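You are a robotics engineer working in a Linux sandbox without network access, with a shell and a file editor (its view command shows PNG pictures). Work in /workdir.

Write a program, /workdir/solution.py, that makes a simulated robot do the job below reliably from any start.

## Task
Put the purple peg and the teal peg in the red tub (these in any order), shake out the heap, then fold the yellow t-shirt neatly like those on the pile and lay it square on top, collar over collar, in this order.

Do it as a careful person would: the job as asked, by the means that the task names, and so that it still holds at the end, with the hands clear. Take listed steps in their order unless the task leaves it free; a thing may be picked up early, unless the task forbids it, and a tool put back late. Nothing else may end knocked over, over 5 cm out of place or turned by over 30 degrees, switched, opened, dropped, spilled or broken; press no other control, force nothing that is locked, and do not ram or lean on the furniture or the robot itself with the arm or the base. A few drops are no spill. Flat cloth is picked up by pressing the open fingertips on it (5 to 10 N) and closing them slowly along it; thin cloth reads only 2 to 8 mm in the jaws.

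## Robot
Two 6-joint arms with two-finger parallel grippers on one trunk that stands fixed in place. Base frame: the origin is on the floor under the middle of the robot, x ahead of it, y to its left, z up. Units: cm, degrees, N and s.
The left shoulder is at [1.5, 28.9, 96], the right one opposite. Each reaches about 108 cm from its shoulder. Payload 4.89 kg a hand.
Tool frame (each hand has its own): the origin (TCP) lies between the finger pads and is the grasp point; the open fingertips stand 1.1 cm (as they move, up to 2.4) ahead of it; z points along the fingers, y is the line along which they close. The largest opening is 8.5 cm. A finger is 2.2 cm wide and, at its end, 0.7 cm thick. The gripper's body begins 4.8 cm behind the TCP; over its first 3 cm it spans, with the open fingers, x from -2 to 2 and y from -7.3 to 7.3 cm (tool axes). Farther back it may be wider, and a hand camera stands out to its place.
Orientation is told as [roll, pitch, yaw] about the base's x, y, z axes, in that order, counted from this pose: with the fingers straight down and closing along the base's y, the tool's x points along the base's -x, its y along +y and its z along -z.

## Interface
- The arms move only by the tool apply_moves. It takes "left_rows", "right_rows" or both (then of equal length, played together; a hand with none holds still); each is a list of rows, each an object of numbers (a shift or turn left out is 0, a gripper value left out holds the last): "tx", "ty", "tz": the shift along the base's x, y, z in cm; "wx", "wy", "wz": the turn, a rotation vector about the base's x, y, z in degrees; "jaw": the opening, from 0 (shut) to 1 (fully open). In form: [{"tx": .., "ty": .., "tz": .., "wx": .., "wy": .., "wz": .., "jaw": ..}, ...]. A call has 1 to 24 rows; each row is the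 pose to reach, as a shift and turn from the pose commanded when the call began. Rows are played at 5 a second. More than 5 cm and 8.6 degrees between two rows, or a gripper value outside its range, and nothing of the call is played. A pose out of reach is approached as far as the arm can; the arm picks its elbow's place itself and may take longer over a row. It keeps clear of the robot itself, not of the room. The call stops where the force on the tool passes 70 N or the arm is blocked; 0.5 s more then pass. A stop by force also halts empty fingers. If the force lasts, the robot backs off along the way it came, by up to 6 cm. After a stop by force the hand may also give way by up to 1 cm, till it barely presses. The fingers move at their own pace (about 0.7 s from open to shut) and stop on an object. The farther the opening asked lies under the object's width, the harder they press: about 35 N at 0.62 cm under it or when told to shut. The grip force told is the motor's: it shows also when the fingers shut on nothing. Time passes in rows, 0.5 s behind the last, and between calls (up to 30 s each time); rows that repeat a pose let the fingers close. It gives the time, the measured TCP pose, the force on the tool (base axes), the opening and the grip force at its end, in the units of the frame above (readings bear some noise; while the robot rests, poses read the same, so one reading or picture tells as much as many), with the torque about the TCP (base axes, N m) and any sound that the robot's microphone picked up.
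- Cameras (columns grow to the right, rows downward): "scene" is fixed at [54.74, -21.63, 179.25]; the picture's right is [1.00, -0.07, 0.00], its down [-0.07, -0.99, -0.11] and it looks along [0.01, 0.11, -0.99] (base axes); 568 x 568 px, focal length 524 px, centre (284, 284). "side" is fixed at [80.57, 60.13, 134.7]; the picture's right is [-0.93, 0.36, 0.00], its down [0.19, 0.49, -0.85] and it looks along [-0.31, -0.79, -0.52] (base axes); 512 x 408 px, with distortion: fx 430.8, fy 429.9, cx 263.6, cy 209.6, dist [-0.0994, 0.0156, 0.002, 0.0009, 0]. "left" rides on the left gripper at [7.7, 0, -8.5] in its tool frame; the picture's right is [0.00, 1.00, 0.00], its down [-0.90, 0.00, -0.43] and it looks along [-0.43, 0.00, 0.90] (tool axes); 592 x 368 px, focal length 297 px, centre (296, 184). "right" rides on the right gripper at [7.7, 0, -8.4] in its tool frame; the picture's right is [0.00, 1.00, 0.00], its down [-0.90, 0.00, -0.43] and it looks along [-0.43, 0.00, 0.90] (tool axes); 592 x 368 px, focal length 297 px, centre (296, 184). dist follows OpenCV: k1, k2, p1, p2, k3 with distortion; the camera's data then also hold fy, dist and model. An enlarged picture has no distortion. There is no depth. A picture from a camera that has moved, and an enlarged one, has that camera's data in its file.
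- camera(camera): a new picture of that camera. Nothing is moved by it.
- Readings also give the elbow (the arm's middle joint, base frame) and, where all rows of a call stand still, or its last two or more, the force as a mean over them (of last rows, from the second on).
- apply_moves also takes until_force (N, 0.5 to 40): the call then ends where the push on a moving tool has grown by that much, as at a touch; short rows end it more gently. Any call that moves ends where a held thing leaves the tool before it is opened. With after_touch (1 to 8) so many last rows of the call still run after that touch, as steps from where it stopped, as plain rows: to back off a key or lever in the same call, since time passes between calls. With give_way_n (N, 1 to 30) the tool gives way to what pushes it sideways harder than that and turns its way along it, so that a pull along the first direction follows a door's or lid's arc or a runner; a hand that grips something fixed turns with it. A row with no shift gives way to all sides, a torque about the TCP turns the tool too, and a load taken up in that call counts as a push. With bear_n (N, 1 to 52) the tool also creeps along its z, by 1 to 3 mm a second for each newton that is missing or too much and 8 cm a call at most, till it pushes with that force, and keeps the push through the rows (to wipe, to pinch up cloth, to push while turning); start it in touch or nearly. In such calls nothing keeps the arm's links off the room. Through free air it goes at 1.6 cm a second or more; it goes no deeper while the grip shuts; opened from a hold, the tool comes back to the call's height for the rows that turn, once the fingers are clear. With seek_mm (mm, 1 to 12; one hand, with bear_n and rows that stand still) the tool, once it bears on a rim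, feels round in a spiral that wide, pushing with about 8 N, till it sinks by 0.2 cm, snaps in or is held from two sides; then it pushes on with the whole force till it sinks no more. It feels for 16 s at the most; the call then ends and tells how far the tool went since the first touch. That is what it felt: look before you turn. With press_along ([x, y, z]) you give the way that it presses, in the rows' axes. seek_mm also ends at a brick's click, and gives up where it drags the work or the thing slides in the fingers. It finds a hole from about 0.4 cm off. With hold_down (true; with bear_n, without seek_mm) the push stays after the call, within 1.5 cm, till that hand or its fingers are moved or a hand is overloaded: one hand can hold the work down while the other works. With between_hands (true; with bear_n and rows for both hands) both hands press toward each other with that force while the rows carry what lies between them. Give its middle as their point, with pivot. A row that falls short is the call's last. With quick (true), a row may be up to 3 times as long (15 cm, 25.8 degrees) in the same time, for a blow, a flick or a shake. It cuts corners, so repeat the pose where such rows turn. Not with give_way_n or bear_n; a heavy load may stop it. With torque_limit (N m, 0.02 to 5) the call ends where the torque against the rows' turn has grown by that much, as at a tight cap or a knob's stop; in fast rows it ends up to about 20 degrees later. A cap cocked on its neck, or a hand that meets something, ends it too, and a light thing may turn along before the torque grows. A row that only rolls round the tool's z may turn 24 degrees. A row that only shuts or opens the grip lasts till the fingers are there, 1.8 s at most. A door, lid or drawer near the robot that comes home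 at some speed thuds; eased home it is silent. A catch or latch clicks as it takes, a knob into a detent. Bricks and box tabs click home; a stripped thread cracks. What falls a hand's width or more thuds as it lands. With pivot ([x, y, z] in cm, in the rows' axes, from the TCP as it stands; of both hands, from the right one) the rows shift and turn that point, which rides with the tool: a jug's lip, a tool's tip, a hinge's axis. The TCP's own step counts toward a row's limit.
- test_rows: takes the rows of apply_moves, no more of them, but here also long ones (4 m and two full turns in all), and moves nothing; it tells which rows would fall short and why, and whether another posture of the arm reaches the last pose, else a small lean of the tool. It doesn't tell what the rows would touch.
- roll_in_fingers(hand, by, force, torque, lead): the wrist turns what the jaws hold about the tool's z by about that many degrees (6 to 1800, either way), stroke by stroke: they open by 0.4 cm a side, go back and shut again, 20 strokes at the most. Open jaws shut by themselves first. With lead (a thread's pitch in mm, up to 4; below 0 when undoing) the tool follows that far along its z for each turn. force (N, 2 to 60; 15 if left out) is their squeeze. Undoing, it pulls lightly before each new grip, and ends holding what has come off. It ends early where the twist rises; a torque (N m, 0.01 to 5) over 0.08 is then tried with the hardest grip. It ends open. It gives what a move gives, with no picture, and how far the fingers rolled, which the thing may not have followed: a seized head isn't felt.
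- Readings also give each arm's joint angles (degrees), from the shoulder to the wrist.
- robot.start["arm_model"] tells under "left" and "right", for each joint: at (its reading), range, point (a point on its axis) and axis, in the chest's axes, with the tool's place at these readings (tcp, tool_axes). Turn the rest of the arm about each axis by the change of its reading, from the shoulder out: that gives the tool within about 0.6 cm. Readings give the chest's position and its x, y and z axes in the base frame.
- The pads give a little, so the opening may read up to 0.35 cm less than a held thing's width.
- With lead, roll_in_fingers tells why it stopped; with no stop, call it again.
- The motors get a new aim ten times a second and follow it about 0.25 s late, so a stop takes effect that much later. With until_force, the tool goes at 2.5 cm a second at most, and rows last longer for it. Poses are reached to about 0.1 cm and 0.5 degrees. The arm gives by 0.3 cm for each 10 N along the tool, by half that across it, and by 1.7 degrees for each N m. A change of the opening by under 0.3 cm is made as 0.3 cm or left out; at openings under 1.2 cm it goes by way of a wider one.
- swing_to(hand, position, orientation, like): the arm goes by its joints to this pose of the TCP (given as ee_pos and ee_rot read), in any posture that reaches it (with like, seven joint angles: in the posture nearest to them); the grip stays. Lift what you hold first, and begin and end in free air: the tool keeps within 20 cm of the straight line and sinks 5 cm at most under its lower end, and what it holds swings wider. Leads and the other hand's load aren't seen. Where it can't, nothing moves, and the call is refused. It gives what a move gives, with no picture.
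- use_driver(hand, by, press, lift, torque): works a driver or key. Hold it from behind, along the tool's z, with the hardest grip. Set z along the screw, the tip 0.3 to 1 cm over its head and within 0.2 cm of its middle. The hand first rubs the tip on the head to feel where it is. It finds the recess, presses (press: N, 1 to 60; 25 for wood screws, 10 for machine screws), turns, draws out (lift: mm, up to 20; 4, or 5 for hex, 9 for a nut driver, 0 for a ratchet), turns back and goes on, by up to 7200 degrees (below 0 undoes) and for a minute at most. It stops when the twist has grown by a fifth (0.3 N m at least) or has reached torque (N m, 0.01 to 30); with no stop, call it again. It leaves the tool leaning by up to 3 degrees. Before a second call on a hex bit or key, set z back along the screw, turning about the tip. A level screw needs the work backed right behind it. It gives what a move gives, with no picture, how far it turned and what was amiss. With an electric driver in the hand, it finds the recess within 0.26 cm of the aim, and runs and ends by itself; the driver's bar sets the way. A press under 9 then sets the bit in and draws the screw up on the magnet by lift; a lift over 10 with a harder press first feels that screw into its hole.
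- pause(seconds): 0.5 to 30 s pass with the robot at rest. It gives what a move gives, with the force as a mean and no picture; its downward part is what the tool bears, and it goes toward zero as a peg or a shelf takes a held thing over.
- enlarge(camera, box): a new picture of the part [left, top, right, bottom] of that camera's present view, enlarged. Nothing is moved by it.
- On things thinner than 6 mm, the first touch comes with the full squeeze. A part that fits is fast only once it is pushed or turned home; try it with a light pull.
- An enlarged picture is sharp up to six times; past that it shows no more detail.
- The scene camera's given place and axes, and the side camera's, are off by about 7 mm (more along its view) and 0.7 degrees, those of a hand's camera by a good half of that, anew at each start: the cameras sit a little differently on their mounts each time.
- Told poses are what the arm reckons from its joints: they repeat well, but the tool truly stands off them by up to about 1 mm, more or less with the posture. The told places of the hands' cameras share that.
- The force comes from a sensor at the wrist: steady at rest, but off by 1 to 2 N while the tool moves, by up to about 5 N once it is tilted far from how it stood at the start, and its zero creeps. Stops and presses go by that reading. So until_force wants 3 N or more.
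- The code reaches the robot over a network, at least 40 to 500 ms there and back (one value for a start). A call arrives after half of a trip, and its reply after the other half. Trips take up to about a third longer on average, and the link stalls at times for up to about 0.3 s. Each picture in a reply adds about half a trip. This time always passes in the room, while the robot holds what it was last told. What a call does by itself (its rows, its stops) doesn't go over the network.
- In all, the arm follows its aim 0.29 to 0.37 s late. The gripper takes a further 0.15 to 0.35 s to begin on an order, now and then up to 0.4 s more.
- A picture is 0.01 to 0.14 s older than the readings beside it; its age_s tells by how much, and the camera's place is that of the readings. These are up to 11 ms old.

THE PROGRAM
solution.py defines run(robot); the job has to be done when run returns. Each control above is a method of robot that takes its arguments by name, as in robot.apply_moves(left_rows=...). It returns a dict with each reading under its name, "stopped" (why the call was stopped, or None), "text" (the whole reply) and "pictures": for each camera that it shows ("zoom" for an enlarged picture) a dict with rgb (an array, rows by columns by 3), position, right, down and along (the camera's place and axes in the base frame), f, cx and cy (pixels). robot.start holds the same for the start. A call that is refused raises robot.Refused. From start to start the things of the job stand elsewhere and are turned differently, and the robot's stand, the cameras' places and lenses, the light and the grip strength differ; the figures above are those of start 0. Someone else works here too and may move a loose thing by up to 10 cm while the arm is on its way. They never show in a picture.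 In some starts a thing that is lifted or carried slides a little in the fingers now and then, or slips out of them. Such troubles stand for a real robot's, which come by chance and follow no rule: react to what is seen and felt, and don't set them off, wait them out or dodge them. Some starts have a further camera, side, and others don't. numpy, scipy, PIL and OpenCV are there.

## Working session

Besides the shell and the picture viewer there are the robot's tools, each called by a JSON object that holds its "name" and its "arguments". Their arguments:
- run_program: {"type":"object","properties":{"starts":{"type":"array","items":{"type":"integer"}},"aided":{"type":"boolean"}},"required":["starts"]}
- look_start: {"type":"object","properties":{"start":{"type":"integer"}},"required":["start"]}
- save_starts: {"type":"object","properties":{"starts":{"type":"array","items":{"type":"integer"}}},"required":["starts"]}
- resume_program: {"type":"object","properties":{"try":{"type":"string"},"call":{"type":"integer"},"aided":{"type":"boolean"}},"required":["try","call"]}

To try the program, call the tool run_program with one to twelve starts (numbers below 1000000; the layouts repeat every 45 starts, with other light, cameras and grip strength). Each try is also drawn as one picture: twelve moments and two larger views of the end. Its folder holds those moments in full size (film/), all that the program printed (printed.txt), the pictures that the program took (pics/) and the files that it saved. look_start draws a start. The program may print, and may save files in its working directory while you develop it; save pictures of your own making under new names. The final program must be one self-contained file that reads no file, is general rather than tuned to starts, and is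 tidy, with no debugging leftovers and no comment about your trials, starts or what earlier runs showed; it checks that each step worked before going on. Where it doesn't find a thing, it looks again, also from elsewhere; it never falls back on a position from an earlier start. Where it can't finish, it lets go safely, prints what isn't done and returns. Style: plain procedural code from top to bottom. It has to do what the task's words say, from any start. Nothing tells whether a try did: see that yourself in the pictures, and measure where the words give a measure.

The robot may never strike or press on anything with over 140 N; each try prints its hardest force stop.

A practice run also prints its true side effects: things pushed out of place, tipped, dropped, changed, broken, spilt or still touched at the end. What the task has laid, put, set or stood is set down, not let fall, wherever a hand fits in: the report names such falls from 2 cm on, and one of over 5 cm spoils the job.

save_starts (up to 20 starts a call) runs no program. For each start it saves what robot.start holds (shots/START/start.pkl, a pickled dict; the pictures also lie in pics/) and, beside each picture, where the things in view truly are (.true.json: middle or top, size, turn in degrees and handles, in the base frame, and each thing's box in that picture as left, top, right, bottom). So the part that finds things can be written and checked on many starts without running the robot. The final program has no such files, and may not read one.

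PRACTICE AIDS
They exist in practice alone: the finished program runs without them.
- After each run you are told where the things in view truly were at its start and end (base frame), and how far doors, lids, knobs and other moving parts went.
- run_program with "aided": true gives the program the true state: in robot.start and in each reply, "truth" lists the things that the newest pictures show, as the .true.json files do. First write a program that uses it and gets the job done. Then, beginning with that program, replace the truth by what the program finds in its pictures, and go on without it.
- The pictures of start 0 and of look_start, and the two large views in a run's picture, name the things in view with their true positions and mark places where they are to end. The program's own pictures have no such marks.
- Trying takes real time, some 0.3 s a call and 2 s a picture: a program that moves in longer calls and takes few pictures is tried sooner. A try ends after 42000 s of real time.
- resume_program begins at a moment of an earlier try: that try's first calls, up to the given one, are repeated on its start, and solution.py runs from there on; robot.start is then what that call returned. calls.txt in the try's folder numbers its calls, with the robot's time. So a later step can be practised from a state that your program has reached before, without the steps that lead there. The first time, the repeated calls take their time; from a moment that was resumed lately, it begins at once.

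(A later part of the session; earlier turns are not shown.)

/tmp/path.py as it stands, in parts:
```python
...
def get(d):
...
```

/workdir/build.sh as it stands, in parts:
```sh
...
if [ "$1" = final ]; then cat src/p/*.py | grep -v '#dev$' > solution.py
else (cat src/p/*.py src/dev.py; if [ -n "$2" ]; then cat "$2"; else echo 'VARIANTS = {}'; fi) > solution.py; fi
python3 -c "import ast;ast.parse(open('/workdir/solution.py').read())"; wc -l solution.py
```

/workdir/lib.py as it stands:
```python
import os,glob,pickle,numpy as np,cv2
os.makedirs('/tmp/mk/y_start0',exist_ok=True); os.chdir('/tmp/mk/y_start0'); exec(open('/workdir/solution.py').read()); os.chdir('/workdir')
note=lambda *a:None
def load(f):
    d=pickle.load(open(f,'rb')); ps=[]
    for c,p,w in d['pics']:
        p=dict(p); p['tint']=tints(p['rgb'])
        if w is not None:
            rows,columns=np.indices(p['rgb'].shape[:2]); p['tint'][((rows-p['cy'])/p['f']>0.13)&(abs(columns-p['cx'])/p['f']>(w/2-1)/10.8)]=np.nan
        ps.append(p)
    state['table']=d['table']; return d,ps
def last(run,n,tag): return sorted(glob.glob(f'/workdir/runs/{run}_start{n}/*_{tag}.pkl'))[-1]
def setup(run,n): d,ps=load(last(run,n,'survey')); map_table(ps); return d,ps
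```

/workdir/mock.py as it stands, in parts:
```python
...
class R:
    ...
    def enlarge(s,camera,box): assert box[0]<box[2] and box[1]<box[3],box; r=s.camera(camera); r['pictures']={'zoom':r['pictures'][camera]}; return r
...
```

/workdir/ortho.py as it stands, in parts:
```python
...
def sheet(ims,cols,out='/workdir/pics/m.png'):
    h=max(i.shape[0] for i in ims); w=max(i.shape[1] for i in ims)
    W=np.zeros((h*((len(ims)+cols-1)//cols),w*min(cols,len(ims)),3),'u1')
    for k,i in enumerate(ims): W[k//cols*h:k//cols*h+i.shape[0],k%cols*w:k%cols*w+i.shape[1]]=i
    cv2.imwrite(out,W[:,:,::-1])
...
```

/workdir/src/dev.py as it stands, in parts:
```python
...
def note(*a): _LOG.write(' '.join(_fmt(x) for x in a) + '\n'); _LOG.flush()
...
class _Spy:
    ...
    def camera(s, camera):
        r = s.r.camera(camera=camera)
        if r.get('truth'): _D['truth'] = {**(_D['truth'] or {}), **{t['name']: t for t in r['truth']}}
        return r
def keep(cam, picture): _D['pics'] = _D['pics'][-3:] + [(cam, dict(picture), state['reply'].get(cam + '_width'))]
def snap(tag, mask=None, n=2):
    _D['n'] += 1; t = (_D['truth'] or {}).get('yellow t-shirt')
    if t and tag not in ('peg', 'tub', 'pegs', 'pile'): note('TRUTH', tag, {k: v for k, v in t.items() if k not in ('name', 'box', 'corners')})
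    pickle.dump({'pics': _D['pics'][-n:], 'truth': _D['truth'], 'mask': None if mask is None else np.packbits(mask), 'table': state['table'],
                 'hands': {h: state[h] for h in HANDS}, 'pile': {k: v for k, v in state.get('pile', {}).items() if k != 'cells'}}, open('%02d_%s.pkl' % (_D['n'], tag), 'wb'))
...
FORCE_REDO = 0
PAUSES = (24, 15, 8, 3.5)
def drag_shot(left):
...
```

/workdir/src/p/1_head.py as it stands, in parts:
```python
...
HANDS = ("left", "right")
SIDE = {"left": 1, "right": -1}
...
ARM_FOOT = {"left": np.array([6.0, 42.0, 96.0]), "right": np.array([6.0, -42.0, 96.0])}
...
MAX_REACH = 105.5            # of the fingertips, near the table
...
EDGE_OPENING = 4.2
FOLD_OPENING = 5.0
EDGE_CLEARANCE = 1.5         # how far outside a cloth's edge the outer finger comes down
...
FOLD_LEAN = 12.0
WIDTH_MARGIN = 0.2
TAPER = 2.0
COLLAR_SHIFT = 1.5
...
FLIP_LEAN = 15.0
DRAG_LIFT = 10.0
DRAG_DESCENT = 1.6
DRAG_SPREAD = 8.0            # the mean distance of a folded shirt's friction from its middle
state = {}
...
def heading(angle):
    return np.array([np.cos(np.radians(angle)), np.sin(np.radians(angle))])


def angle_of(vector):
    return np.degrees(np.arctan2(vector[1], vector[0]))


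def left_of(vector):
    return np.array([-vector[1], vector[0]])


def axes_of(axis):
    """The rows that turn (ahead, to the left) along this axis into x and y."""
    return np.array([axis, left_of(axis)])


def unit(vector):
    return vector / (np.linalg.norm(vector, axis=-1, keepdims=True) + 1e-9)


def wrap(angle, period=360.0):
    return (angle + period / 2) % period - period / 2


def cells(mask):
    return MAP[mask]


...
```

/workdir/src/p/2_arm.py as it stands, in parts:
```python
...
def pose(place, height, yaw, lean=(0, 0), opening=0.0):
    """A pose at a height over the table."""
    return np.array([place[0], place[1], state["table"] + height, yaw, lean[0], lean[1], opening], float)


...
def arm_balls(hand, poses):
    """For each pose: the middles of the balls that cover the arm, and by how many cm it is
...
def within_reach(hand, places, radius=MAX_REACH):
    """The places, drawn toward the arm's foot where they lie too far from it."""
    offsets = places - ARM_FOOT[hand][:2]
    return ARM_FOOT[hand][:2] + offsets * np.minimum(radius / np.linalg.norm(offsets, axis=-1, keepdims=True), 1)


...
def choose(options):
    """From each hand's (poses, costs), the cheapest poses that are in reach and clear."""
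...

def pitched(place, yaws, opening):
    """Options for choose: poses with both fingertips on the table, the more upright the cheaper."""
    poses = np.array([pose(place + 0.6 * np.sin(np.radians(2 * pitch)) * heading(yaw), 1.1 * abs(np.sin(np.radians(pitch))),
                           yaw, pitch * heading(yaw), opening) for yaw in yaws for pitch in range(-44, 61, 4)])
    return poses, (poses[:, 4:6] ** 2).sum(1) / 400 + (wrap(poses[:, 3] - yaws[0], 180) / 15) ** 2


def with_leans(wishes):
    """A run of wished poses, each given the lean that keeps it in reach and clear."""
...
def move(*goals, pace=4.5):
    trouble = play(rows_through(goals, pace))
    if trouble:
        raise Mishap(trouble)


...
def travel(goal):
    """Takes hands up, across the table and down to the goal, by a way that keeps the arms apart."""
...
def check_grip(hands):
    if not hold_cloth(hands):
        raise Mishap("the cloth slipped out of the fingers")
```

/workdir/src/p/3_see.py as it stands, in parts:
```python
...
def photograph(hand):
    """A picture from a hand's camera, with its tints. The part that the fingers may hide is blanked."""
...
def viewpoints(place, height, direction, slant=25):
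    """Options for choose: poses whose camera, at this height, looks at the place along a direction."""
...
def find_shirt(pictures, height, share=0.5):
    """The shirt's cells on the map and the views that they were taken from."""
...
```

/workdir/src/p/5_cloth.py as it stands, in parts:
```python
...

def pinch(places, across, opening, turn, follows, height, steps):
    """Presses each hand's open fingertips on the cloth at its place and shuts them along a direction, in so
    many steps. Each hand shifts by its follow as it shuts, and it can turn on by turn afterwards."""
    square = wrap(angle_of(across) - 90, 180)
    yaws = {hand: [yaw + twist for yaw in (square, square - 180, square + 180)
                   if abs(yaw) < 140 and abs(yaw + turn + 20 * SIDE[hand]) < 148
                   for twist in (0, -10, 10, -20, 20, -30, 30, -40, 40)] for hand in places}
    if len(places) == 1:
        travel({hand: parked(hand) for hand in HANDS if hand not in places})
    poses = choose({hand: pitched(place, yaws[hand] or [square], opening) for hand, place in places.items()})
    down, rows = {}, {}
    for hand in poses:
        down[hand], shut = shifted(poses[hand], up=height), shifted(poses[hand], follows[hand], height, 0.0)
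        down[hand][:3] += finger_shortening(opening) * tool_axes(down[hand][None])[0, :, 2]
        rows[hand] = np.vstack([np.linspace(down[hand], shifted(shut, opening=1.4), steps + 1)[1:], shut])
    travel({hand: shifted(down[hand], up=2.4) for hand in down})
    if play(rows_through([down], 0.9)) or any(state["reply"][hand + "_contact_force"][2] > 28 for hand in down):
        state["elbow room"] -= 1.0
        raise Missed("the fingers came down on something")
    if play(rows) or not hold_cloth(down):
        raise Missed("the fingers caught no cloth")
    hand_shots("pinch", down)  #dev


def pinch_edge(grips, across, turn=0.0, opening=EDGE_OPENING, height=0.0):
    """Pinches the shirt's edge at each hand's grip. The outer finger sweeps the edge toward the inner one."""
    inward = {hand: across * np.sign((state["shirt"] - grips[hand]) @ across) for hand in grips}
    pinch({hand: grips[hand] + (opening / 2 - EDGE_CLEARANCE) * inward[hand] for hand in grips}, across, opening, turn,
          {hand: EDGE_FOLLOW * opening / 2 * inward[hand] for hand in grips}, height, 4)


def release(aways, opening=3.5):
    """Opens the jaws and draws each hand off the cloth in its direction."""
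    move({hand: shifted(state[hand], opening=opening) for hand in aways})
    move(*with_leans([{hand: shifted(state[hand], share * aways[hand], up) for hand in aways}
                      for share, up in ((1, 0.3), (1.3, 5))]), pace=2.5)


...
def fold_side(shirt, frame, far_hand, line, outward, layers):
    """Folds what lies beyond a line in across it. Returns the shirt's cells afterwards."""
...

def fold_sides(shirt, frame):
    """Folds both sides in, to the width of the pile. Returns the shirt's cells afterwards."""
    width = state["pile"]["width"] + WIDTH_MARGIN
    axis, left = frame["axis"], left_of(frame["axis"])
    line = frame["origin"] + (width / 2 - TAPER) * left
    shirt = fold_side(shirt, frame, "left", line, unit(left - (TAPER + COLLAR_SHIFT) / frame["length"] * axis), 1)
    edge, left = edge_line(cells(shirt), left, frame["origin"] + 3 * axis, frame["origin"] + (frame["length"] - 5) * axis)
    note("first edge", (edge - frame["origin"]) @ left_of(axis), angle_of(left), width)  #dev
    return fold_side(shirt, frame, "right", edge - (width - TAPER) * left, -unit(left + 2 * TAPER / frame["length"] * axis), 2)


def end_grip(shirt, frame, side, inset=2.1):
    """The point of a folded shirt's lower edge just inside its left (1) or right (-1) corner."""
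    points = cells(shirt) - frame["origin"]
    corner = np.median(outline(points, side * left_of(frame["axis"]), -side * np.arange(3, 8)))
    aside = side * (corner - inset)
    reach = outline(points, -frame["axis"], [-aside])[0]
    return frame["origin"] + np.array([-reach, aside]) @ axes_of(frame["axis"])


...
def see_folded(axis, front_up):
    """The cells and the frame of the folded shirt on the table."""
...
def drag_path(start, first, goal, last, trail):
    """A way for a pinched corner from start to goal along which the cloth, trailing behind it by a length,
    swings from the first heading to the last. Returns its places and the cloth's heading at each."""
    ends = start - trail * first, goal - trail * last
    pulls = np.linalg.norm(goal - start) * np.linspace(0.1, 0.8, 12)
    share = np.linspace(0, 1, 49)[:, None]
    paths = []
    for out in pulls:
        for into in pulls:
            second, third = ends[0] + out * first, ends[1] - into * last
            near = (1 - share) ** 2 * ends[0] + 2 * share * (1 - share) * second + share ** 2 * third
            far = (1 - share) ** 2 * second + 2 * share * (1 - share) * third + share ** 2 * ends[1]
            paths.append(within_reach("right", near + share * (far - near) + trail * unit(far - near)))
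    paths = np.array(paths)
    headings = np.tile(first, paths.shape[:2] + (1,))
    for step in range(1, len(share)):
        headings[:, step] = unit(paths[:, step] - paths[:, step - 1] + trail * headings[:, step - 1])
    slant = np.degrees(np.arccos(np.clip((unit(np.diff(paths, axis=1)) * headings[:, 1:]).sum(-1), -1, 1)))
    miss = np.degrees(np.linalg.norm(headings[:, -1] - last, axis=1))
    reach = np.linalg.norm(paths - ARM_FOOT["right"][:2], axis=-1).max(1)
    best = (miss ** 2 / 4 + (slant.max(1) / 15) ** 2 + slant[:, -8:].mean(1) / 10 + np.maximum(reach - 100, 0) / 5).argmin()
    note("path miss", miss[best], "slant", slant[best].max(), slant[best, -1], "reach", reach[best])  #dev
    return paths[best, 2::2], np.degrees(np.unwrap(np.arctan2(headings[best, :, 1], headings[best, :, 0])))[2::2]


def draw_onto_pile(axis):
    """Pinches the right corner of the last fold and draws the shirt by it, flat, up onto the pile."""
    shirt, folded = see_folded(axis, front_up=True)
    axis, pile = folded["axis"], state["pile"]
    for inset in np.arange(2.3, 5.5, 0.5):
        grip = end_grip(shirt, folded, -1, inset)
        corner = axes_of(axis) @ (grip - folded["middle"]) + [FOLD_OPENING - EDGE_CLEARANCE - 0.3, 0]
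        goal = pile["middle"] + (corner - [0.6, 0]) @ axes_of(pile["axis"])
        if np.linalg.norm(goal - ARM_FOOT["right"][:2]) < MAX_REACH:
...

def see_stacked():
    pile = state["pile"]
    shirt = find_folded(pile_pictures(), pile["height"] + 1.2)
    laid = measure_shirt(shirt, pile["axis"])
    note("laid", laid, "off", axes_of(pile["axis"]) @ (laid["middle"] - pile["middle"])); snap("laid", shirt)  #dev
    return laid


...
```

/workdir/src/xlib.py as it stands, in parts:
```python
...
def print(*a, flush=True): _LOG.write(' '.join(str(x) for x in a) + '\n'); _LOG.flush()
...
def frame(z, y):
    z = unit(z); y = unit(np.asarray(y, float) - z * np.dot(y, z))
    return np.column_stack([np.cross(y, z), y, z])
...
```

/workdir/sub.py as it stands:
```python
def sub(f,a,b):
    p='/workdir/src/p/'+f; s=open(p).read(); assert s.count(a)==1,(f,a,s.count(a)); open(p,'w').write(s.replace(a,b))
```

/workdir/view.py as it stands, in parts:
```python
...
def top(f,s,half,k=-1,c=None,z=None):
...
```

View /workdir/pics/m.png

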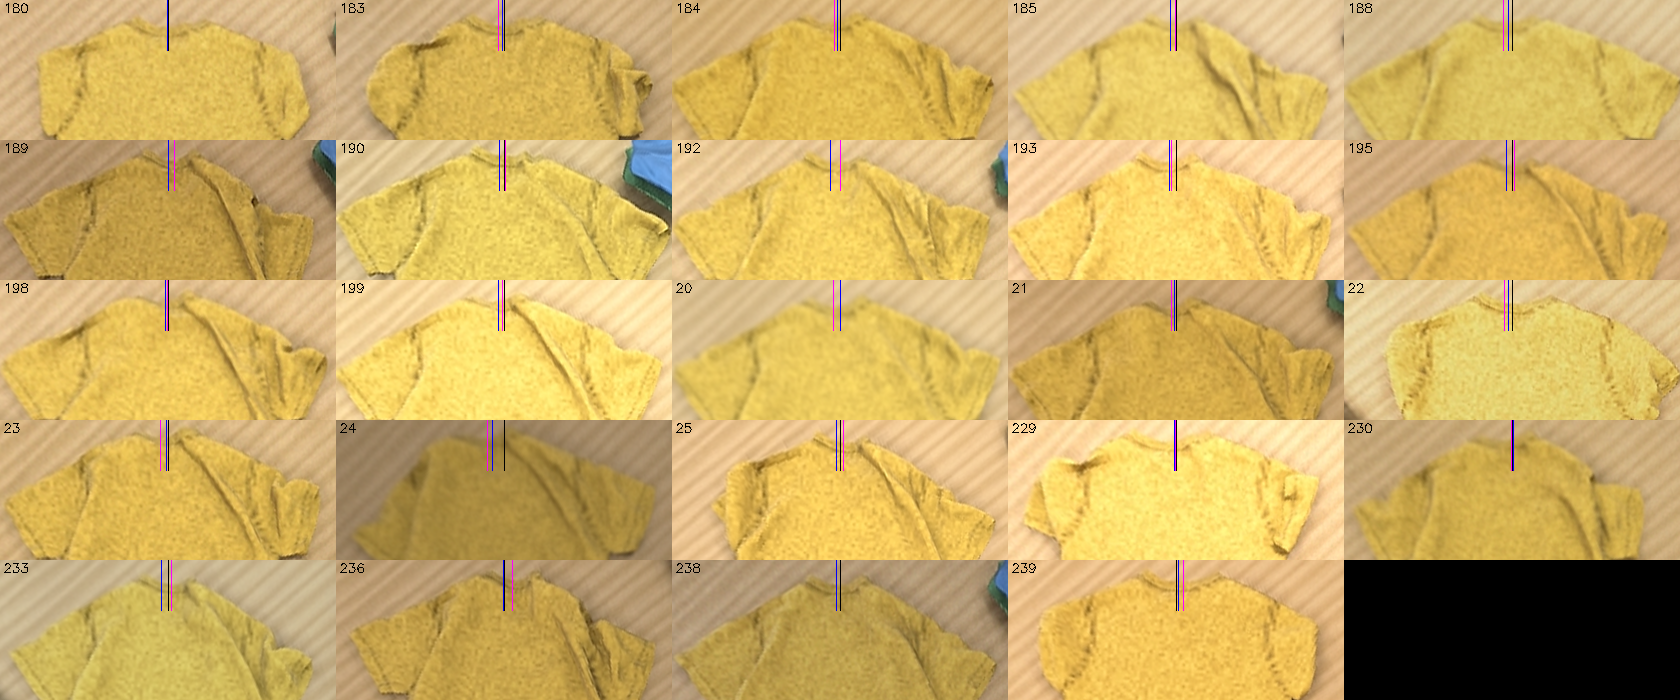

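```bash
cd /workdir; cat > /tmp/rc.py <<'E'
import sys; a=sys.argv; sys.argv=['x']
exec(open('/tmp/path.py').read().split("if __name__")[0])
setup('015',236)
for z in (7,11):
  for lean in (20,30,40,45,50,55,60,70):
    r=np.arange(95,111,0.25); P=np.array([pose(ARM_FOOT['right'][:2]+x*heading(8),z,-10,lean*heading(8)) for x in r]); s=arm_balls('right',P)[1]
    print(z,lean,r[s<0.01].max() if (s<0.01).any() else None,end=' | ')
  print()
for run in ('014','015'):
  for d in sorted(glob.glob(f'/workdir/runs/{run}_start*'),key=lambda s:int(s.split('start')[-1])):
    R=get(d); out=[]
    for rad in (105.5,107):
        within_reach.__defaults__=(rad,); p,h=drag_path(R['held'][:2],R['first'],R['goal'],R['last'],R['trail']); out.append('%.1f r%.1f'%(wrap(h[-1]-angle_of(R['last'])),np.linalg.norm(p-[6,-42],axis=1).max()))
    within_reach.__defaults__=(105.5,)
    print(d.split('start')[-1],R['pile']['middle'],'%.0f'%angle_of(R['pile']['axis']),'goal r%.1f'%np.linalg.norm(R['goal']-[6,-42]),*out)
E
python3 /tmp/rc.py; cat mockall.sh; sed -n 1,200p mock.py
```

```text
7 20 99.5 | 7 30 103.25 | 7 40 106.0 | 7 45 107.25 | 7 50 108.0 | 7 55 108.5 | 7 60 106.0 | 7 70 None | 
11 20 99.0 | 11 30 103.0 | 11 40 106.0 | 11 45 107.25 | 11 50 108.25 | 11 55 108.75 | 11 60 109.25 | 11 70 109.0 | 
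180 [100.9 -44.1] 53 goal r94.7 0.7 r99.4 0.7 r99.4
183 [107.7 -50.4] 37 goal r99.7 8.6 r105.5 5.8 r107.0
184 [ 98.7 -55.6] 34 goal r90.7 1.6 r104.6 1.6 r104.6
185 [103.4 -47.5] 50 goal r97.0 1.2 r103.9 1.2 r103.9
188 [ 98.1 -47. ] 47 goal r91.3 1.3 r99.7 1.3 r99.7
189 [ 99.5 -43.2] 39 goal r91.2 0.8 r101.2 0.8 r101.2
190 [110.5 -32.2] 57 goal r105.0 5.3 r105.5 2.1 r107.0
192 [103.6 -41.3] 75 goal r101.2 0.4 r101.2 0.4 r101.2
193 [ 99.2 -43.4] 39 goal r90.4 0.9 r101.8 0.9 r101.8
195 [ 98.8 -54.6] 36 goal r91.1 1.5 r102.4 1.5 r102.4
198 [102.7 -45.2] 67 goal r99.8 0.5 r99.8 0.5 r99.8
199 [ 96.4 -47.4] 44 goal r89.1 0.8 r98.0 0.8 r98.0
20 [ 95.5 -42.5] 49 goal r89.1 0.9 r94.0 0.9 r94.0
21 [100.8 -38. ] 67 goal r96.8 0.4 r96.8 0.4 r96.8
22 [ 96.5 -47.9] 27 goal r86.6 1.1 r100.4 1.1 r100.4
23 [ 99.  -54.7] 53 goal r95.6 0.7 r97.0 0.7 r97.0
24 [107.7 -47.9] 53 goal r103.0 0.7 r105.3 0.7 r105.3
25 [108.  -36.6] 47 goal r100.9 2.3 r105.5 1.0 r107.0
229 [ 98.8 -55.6] 34 goal r92.3 1.0 r100.8 1.0 r100.8
230 [104.1 -46.8] 50 goal r98.4 1.1 r102.6 1.1 r102.6
233 [ 98.3 -47.1] 47 goal r92.8 0.9 r96.2 0.9 r96.2
236 [109.8 -32.8] 36 goal r99.3 15.0 r105.5 11.2 r107.0
238 [ 98.8 -43.5] 39 goal r91.6 0.9 r98.3 0.9 r98.3
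239 [102.4 -44.1] 24 goal r90.3 3.0 r105.5 1.5 r107.0
cd /workdir; (python3 mock.py 0 1 2 3 4 5 6 7 8 9 > /tmp/a.txt 2>&1 & python3 mock.py 10 11 12 13 14 15 16 17 18 19 > /tmp/b.txt 2>&1; wait); cat /tmp/a.txt /tmp/b.txt | cut -c1-330
import pickle,sys,os,json,numpy as np,cv2,time
from scipy.spatial.transform import Rotation as Rot
src=open('/workdir/solution.py').read()
D=np.diag([-1.,1,-1]); HN=('left','right')
def hd(a): return np.array([np.cos(np.radians(a)),np.sin(np.radians(a))])
def lf(v): return np.array([-v[1],v[0]])
def rect(c,yaw,a,b): e=hd(yaw);f=lf(e); return np.array([c+e*a/2*i+f*b/2*j for i,j in((1,1),(-1,1),(-1,-1),(1,-1))])
def layout(no):
    tr={}
    for c in ('scene','left','right','side'):
        for t in json.load(open(f'/workdir/shots/{no}/pics/000_{c}.true.json'))['things']: tr[t['name']]=t
    return {**pickle.load(open('/workdir/layouts.pkl','rb'))[no],**tr}
class Refused(Exception): pass
class R:
    Refused=Refused
    def __init__(s,no,g):
        s.g=g; s.start=pickle.load(open(f'/workdir/shots/{no}/start.pkl','rb')); tr=layout(no); s.no=no
        s.H=H=np.array(tr['yellow t-shirt']['centre'][:2]); get=lambda k,d:(np.array(tr[k]['centre'][:2]),tr[k]['yaw']) if k in tr else d
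        s.o={'tub':get('red tub',0),'purple':get('purple peg',0),'teal':get('teal peg',0),'basket':get('small washing basket',(H+[-8,32],-135)),'pile':get('folded blue t-shirt',(H+[22.5,-38.5],-42))}
        s.p={h:(np.array(s.start[h+'_ee_pos']),Rot.from_euler('xyz',s.start[h+'_ee_rot'],degrees=True).as_matrix()@D) for h in HN}
        s.w={h:8.5 for h in HN}; s.held={h:None for h in HN}; s.t=0; s.stage=0; s.sg=1 if tr['yellow t-shirt']['neck'][0]>H[0] else -1; s.worst=0
        s.shirt=[(H+s.sg*np.array([[11.5,-5],[10.5,3.5],[4,4],[0,9],[-8,4],[-12,2],[-9,-3],[-3,-7]]),0,0.6,(205,175,70)),(rect(H,0,9,8),0,9,(205,175,70))]
    def rep(s,stopped=None):
        r={'clock':round(s.t,1),'text':'','stopped':stopped,'pictures':{}}
        for h in HN:
            r[h+'_ee_pos']=s.p[h][0].tolist(); r[h+'_ee_rot']=Rot.from_matrix(s.p[h][1]@D).as_euler('xyz',degrees=True).tolist(); r[h+'_width']=s.w[h]; r[h+'_contact_force']=[0,0,0]; r[h+'_finger_force']=0
        return r
    def tip(s,h): return s.p[h][0]+2.4*s.p[h][1][:,2]
    def released(s):
        Y=(205,175,70); a,b=s.tip('left')[:2],s.tip('right')[:2]; m=(a+b)/2; l=(a-b)/np.linalg.norm(a-b); ax=-lf(l); s.stage+=1
        if s.stage==3 and s.g.get('FORCE_REDO') and not hasattr(s,'redone'): s.stage=1; s.redone=1; s.sg=-1
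        P=lambda pts,o,ax:np.array([o+p*ax+q*lf(ax) for p,q in pts])
        if s.stage==1:
            s.shirt=[(P([(-1,20),(4,19),(23,14.5),(23,-14.5),(4,-19),(-1,-20)],m,ax),0,.6,Y)]
            s.shirt+=[(P([(1,2),(4,2),(4,-2),(1,-2)],m,ax),.6,.6,(225,85,55))] if s.sg>0 else [(P([(1,8),(4,8),(4,-8),(1,-8)],m,ax),.6,.6,(225,220,210))]
        else:
            if s.stage==2: s.fr=(m-2.7*ax,ax)
            half=lambda f:[(0,6.6),(40,8.6),(41,6),(39,0)] if f else [(0,15.5),(25,15.5),(23,18.5),(31,22.5),(38.5,15.5),(41,6),(39,0)]
            if s.stage<6: s.shirt=[(P(half(s.stage>3)+[(p,-q) for p,q in half(s.stage>4)[::-1]],*s.fr),0,.6,Y)]

            if s.stage==6: s.shirt=[(P([(-17,7.6),(4,8.8),(4,-8.8),(-17,-7.6)],m,ax),0,2,Y)]
            if s.stage==7: s.shirt=[(P([(-3,8.3),(19,9.3),(19,-9.3),(-3,-8.3)],m,-ax),0,2,Y),(P([(-1,7),(2,7),(2,-7),(-1,-7)],m,-ax),2,2,(225,220,210))]
            if s.stage>=8:
                c,y=s.o['pile']; s.shirt=[(P([(-11,9.5),(11,9.5),(11,-9.5),(-11,-9.5)],c,hd(y+90)),4.2,6.3,Y)]
    def apply_moves(s,until_force=None,quick=False,**k):
        n=None; base=dict(s.p); stopped=None; k={h:k[h+'_rows'] for h in HN if h+'_rows' in k}; ns={len(v) for v in k.values()}
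        assert len(ns)==1 and 1<=min(ns)<=24,ns
        for i in range(min(ns)):
            rel=False; s.t+=.2
            for h,rows in k.items():
                w=rows[i]; p=base[h][0]+[w['tx'],w['ty'],w['tz']]; Rr=Rot.from_rotvec(np.radians([w['wx'],w['wy'],w['wz']])).as_matrix()@base[h][1]
                q=3 if quick else 1
                assert np.linalg.norm(p-s.p[h][0])<=5*q and np.degrees(Rot.from_matrix(Rr@s.p[h][1].T).magnitude())<=8.6*q,'step'
                s.p[h]=(p,Rr); t=s.tip(h)
                fl=78.2 if np.linalg.norm(t[:2]-s.o['pile'][0])<9 else 74
                if until_force and t[2]<fl: s.p[h]=(p+[0,0,fl-t[2]],Rr); stopped='touch'
                if s.held[h] in s.o: s.o[s.held[h]]=(t[:2],np.degrees(np.arctan2(-Rr[1,0],-Rr[0,0])))
                if 'jaw' in w:
                    assert 0<=w['jaw']<=1; j=w['jaw']*8.5
                    if j<1.4 and not s.held[h] and t[2]<78:
                        for c in ('purple','teal'):
                            if np.linalg.norm(t[:2]-s.o[c][0])<1.5: s.held[h]=c
                        if j<.1 and not s.held[h] and np.linalg.norm(s.o['tub'][0]-s.o['teal'][0])<6 and t[2]<76: s.held[h]='cloth'
                    if j>2 and s.held[h]: rel|=s.held[h]=='cloth'; s.held[h]=None
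                    s.w[h]=j if not s.held[h] else .4 if s.held[h]=='cloth' else 1.64
            if until_force==3 and np.linalg.norm(s.tip('left')-s.tip('right'))>(28 if s.stage==1 else 41): stopped='taut'
            if rel and not getattr(s,'slipped',0)==1: s.released()
            elif rel: s.slipped=2
            if os.environ.get('SLIP')==str(s.stage) and not hasattr(s,'slipped') and s.held['right']=='cloth' and s.tip('right')[2]>float(os.environ.get('Z',80)):
                s.held['right']=None; s.w['right']=0; s.slipped=1 if s.held['left'] else 2; stopped='the held thing left the tool'
            s.check()
            if stopped: break
        s.t+=.7
        return s.rep(stopped)
    def check(s):
        g=s.g; st=g['state']
        if 'table' not in st: return
        old=st['reply']; st['reply']=s.rep(); sh=[g['arm_balls'](h,g['measured_pose'](h,st[h][3])[None]) for h in HN]; o=g['overlap'](sh[0][0],sh[1][0])[0]
        if max(o,sh[0][1][0],sh[1][1][0])>0.9: s.bad.append((round(s.t,1),[f for f in (sys._getframe(i).f_code.co_name for i in (3,4,5)) if f not in('play','move')][0],s.stage,round(o,1),round(sh[0][1][0],1),round(sh[1][1][0],1)))
        st['reply']=old
    def camera(s,camera):
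        p=dict(s.start['pictures'][camera])
        if camera in HN:
            t,Rr=s.p[camera]; p.update(position=t+Rr@[7.7,0,-8.5],right=Rr@[0,1,0],down=Rr@[-.903,0,-.43],along=Rr@[-.43,0,.903])
            im=np.full((368,592,3),(120,117,110),'u1')
            def draw(poly,z0,z1,col):
                poly=np.vstack([np.linspace(a,b,40) for a,b in zip(poly,np.roll(poly,-1,0))]); out=[]
                for z in np.linspace(z0,z1,max(1,int((z1-z0)*2))):
                    d=np.c_[poly,np.full(len(poly),74+z)]-p['position']; w=d@p['along']; ok=w>2
                    if ok.sum()>2: cv2.fillPoly(im,[np.rint(np.c_[p['cx']+p['f']*(d@p['right'])/w,p['cy']+p['f']*(d@p['down'])/w][ok]*8).astype('i4')],col,cv2.LINE_AA,3)
            c=s.H+[-49,7]; u=hd(-45);v=hd(45)
            draw(np.array([c,c+u*160,c+u*160+v*72,c+v*72]),0,0,(200,170,125))
            draw(rect(*s.o['basket'],28,19),0,8.5,(225,222,210)); draw(rect(*s.o['tub'],15,9),0,3,(175,65,50))
            draw(rect(*s.o['pile'],18.9,22.9),0,2.1,(50,85,55)); draw(rect(*s.o['pile'],18.9,22.9),2.1,4.2,(85,130,190))
            c,y=s.o['pile']; draw(np.array([c+a*hd(y+90)+b*hd(y) for a,b in [(9,5),(6,0),(9,-5),(6.8,0)]]),4.2,4.2,(60,95,150))
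            for k,col in (('purple',(140,85,185)),('teal',(55,165,150))):
                if k not in s.held.values(): draw(rect(*s.o[k],8.4,1.8),0,1.6,col)
            if 'cloth' not in s.held.values():
                for l in s.shirt: draw(*l)
            p['rgb']=im
        r=s.rep(); r['pictures']={camera:p}; s.t+=.3; return r
    def enlarge(s,camera,box): assert box[0]<box[2] and box[1]<box[3],box; r=s.camera(camera); r['pictures']={'zoom':r['pictures'][camera]}; return r
    def pause(s,seconds): s.t+=seconds; return s.rep()
if __name__=='__main__':
  for no in map(int,sys.argv[1:]):
    d=f'/tmp/mk/x_start{no}'; os.makedirs(d,exist_ok=True); os.chdir(d); os.system('rm -f *'); g={}; exec(compile(src,'solution.py','exec'),g)
    g.update(eval(os.environ.get('V','{}'))); r=R(no%45,g); r.bad=[]; t0=time.process_time(); g['run'](r)
    bad={}
    for b in [b for b in r.bad if 'peg' not in b[1]]: k=b[1:3]; bad[k]=np.maximum(bad.get(k,0),b[3:]).round(1)
    print('start',no,'sim',round(r.t),'cpu',round(time.process_time()-t0,1),'stage',r.stage,{k:v.tolist() for k,v in bad.items()})
```

```bash
cd /workdir; cat > /tmp/e.py <<'E'
import sys,re; sys.path.insert(0,'/workdir')
from sub import sub
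sub('2_arm.py','''def pitched(place, yaws, opening):
    """Options for choose: poses with both fingertips on the table, the more upright the cheaper."""''','''def pitched(place, yaws, opening, lean=(0, 0)):
    """Options for choose: poses with both fingertips on the table, the nearer the wished lean the cheaper."""''')
sub('2_arm.py','''return poses, (poses[:, 4:6] ** 2).sum(1) / 400 + (wrap''','''return poses, ((poses[:, 4:6] - lean) ** 2).sum(1) / 400 + (wrap''')
sub('5_cloth.py','def pinch(places, across, opening, turn, follows, height, steps):','def pinch(places, across, opening, turn, follows, height, steps, lean=(0, 0)):')
sub('5_cloth.py','pitched(place, yaws[hand] or [square], opening) for','pitched(place, yaws[hand] or [square], opening, lean) for')
sub('5_cloth.py','opening=EDGE_OPENING, height=0.0):','opening=EDGE_OPENING, height=0.0, lean=(0, 0)):')
sub('5_cloth.py','for hand in grips}, height, 4)','for hand in grips}, height, 4, lean)')
s=open('src/p/5_cloth.py').read()
a,b=s.index('def fold_sides'),s.index('def end_grip')
s=s[:a]+'''def fold_sides(shirt, frame):
    """Folds both sides in, to the width of the pile, and the hem a little narrower so that it will not show.
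    Returns the shirt's cells afterwards."""
    for layers, hand in enumerate(HANDS, 1):
        outward = SIDE[hand] * left_of(frame["axis"])
        line = frame["origin"] + ((state["pile"]["width"] + WIDTH_MARGIN) / 2 - TAPER) * outward
        flare = (TAPER + SIDE[hand] * COLLAR_SHIFT) / frame["length"]
        shirt = fold_side(shirt, frame, hand, line, unit(outward - flare * frame["axis"]), layers)
    return shirt


'''+s[b:]
s=s.replace('paths.append(within_reach("right", near + share * (far - near) + trail * unit(far - near)))','paths.append(within_reach("right", near + share * (far - near) + trail * unit(far - near), DRAG_REACH))')
s=s.replace('''Returns its places and the cloth's heading at each."""''','''Returns its places and how far the cloth has turned at each."""''')
s=s.replace('''    return paths[best, 2::2], np.degrees(np.unwrap(np.arctan2(headings[best, :, 1], headings[best, :, 0])))[2::2]''','''    return paths[best, 2::2], wrap(angle_of(headings[best, 2::2].T) - angle_of(first))''')
a,b=s.index('def draw_onto_pile'),s.index('def see_stacked')
s=s[:a]+'''def collar_bearing(shirt, axis):
    """The direction from the right hand to the middle of the folded shirt's collar end."""
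    along, across = axes_of(axis) @ (cells(shirt) - state["right"][:2]).T
    across = across[along > along.max() - 7]
    return angle_of(axis) + angle_of([along.max() - 2, (across.min() + across.max()) / 2])


def drag(places, yaws, goal):
    """Draws the pinched corner through the places: high enough to clear the pile's edge, and down to the goal."""
    pile, wishes = state["pile"], []
    for place, yaw in zip(places, yaws):
        outside = (abs(axes_of(pile["axis"]) @ (place - pile["middle"])) - [pile["length"] / 2, pile["width"] / 2]).max()
        height = min(np.interp(outside, (6, 9 + DRAG_LIFT), (pile["height"] + DRAG_LIFT, 5)),
                     pile["height"] + 1.6 + DRAG_DESCENT * np.linalg.norm(goal - place))
        wishes.append({"right": pose(place, height, yaw, (DRAG_PITCH, 12) @ axes_of(heading(yaw)))})
    move(*with_leans(wishes), pace=3.0)
    check_grip(["right"])


def draw_onto_pile(axis):
    """Pinches the right corner of the last fold and draws the shirt by it up onto the pile. The hand pinches
    with a lean, so that righting it raises the other corner too. Near the end the left hand looks how the
    shirt trails, and the rest of the way is bent to set it straight."""
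    shirt, folded = see_folded(axis, front_up=True)
    axis, pile = folded["axis"], state["pile"]
    for inset in np.arange(2.3, 5.5, 0.5):
        grip = end_grip(shirt, folded, -1, inset)
        corner = axes_of(axis) @ (grip - folded["middle"]) + [FOLD_OPENING - EDGE_CLEARANCE - 0.3, -0.5]
        goal = pile["middle"] + (corner - [0.6, 0]) @ axes_of(pile["axis"])
        if np.linalg.norm(goal - ARM_FOOT["right"][:2]) < MAX_REACH:
            break
    note("inset", inset)  #dev
    pinch_edge({"right": grip}, axis, wrap(angle_of(pile["axis"]) - angle_of(axis)), FOLD_OPENING, 0.15,
               -CORNER_PITCH * left_of(axis))
    held, bearing = state["right"], collar_bearing(shirt, axis)
    lever = corner - [DRAG_CENTRE, 0]
    first, last = [unit(lever) @ axes_of(each) for each in (axis, pile["axis"])]
    places, turns = drag_path(held[:2], first, goal, last, (lever @ lever + DRAG_SPREAD ** 2) / np.linalg.norm(lever))
    to_go = np.linalg.norm(places - goal, axis=1)
    stop = max(abs(to_go - LOOK_DISTANCE).argmin(), 1)
    note("drag", corner, goal, "held", held, "bearing", bearing, "stop", places[stop], turns[stop], turns[-1], to_go[stop])  #dev
    drag([held[:2], *places[:stop + 1]], [held[3], *held[3] + turns[:stop + 1]], goal)

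    trailing = heading(angle_of(axis) + turns[stop])
    travel(choose({"left": viewpoints(places[stop] + 15 * heading(bearing + turns[stop]), 42, -55)}))
    error = wrap(collar_bearing(find_shirt([photograph("left")], 1.5)[0], trailing) - bearing - turns[stop])
    swerve = np.clip(SWERVE_GAIN * (SWERVE_ZERO - error), -4, 5)
    swerve += SWERVE_ADD  #dev
    note("DRAG", state["right"], "error", error, "swerve", swerve); snap("drag", n=1); side_shot()  #dev
    bend = np.interp(to_go / to_go[stop], (0, 0.35, 0.7, 1), (0, 1, 1, 0))[:, None] * swerve * left_of(-last)
    drag(within_reach("right", places + bend, DRAG_REACH)[stop + 1:], held[3] + turns[stop + 1:], goal)
    note("END", state["right"])  #dev
    release({"right": 2.0 * last}, 4.0)


'''+s[b:]
open('src/p/5_cloth.py','w').write(s)
sub('1_head.py','WIDTH_MARGIN = 0.2\nTAPER = 2.0','WIDTH_MARGIN = -0.1\nTAPER = 1.5')
sub('1_head.py','DRAG_LIFT = 10.0\n','CORNER_PITCH = 32.0\nDRAG_PITCH = 16.0\nDRAG_REACH = 107.0\nDRAG_CENTRE = 2.5\nLOOK_DISTANCE = 17.0\nSWERVE_GAIN = 0.0\nSWERVE_ZERO = 0.0\nDRAG_LIFT = 7.0\n')
s=open('src/dev.py').read(); s=s[:s.index('PAUSES = (24')]+'''SWERVE_ADD = 0
SIDE_SHOT = True
def side_shot():
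    if not SIDE_SHOT: return
    try:
        R = state['robot']; d = angle_of(state['pile']['middle'] - [62, 22]); move({'left': pose((62, 22), 26, d, 40 * heading(d), state['left'][6])})
        p = R.camera(camera='left')['pictures']['left']
        r = np.r_[state['pile']['middle'] + 9 * state['pile']['axis'], 81] - p['position']; z = r @ p['along']
        u, v, k = p['cx'] + p['f'] * (r @ p['right']) / z, p['cy'] + p['f'] * (r @ p['down']) / z, p['f'] / z
        e = R.enlarge(camera='left', box=[int(max(u - 27 * k, 0)), int(max(v - 17 * k, 0)), int(min(u + 27 * k, 591)), int(min(v + 17 * k, 367))])
        keep('zoom', e['pictures']['zoom']); snap('sideshot', n=1)
    except Exception as error: note('SHOT FAILED', repr(error))
'''
open('src/dev.py','w').write(s)
E
python3 /tmp/e.py; ./build.sh dev; grep -n "frame\|widths" runs/015_start229/log.txt | cut -c1-250; grep -n "FORCE_REDO\|variant" runs/015_start229/log.txt | head -3
```

```text
1385 solution.py
92:frame {origin:[ 54.7 -12.7] axis:<-1.6> width:31.06 length:42.19 middle:[ 75.8 -13.3] sides:[23.14 20.95] area:1365}
124:frame {origin:[ 55.2 -11.6] axis:<0.0> width:31.78 length:42 middle:[ 76.2 -11.6] sides:[19.62 19.13] area:1364}
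126:widths [32.8 31.8 31.8 31.8 31.8 31.8 31.8]
157:frame {origin:[ 55.  -12.3] axis:<-3.1> width:31.69 length:41.64 middle:[ 75.8 -13.4] sides:[20.96 20.16] area:1366}
159:widths [31.8 31.6 31.6 31.8 31.8 31.8 31.8]
1:variant {DRAG_LIFT:8 DRAG_DESCENT:1.6 FORCE_REDO:1}
```

```bash
cd /workdir; for n in 229 239; do grep -E "^(print|hem|sleeves|ends|frame)" runs/015_start$n/log.txt | cut -c1-200; done; grep -h -E "^(print)" runs/01[45]_start*/log.txt | tr '\n' ';'; cat > /tmp/v.py <<'E'
import sys,glob; sys.path.insert(0,'/workdir')
from view import top; from ortho import sheet
ims=[]
for n in (229,239):
    for f in sorted(glob.glob(f'/workdir/runs/015_start{n}/*_lay[12].pkl')): ims.append(top(f,5,30,-1))
sheet(ims,6)
E
python3 /tmp/v.py
```

```text
ends {left:[ 65.4 -10.5] right:[ 82.1 -14. ]}
print 0 0 0 45.12
hem [[57.4 -0.3] [85.5  2. ]] True
frame {origin:[ 54.7 -12.7] axis:<-1.6> width:31.06 length:42.19 middle:[ 75.8 -13.3] sides:[23.14 20.95] area:1365}
sleeves {left:[87.3  8.8] right:[ 84.2 -33.7]}
print 0 0 0 0
hem [[56.6  1.9] [86.7  0.6]] False
frame {origin:[ 55.2 -11.6] axis:<0.0> width:31.78 length:42 middle:[ 76.2 -11.6] sides:[19.62 19.13] area:1364}
sleeves {left:[80.4  6.2] right:[ 81.1 -29.4]}
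print 2.812 0 0 0
hem [[56.3 -0.4] [84.8 -0.8]] False
frame {origin:[ 55.  -12.3] axis:<-3.1> width:31.69 length:41.64 middle:[ 75.8 -13.4] sides:[20.96 20.16] area:1366}
ends {left:[68.2  0.9] right:[85.9 -2.1]}
print 6.875 0 0 0
hem [[59.1  2. ] [87.2 -0.2]] False
frame {origin:[54.8 -4.4] axis:<0.9> width:32.09 length:43.15 middle:[76.4 -4. ] sides:[19.85 19.63] area:1422}
sleeves {left:[83.7 14.9] right:[ 83.1 -22.4]}
print 0 0 0 0
hem [[56.9 -0.3] [87.6 -0.6]] False
frame {origin:[54.7 -3.2] axis:<-1.5> width:32.31 length:41.38 middle:[75.4 -3.8] sides:[22.51 20.58] area:1386}
sleeves {left:[84.3 18. ] right:[ 81.1 -23.8]}
print 8.562 0 0 0
hem [[59.5  2. ] [89.1  1. ]] False
frame {origin:[54.5 -4.2] axis:<2.1> width:31.62 length:42.11 middle:[75.5 -3.5] sides:[19.32 20.3] area:1397}
print 9.188 0 0 0;print 10.06 0 0 0;print 0 0 6.562 42.75;print 0.0625 0 0.4375 45.44;print 0 0 0 37.62;print 0 0 6.812 35;print 1.375 0 1.375 42.56;print 1.625 0 0 38.25;print 2.188 0 0 41.56;print 0 0 4.25 33.88;print 0 0 5 37.94;print 0 0 0 40.62;print 0 0 0.375 37.88;print 0 0 13.25 38.38;print 4.938 0 0 0;print 0 0 0 45.12;print 0 0 0 0;print 2.812 0 0 0;print 0 0 6.25 37;print 0 0 2.875 41.06;print 0 0 0.3125 39.69;print 0 0 3.688 35.5;print 9.25 0 0.0625 21.12;print 6.875 0 0 0;print 0 0 0 0;print 8.562 0 0 0;print 0 0 8.938 37.94;print 1.625 0 0 38.06;
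```

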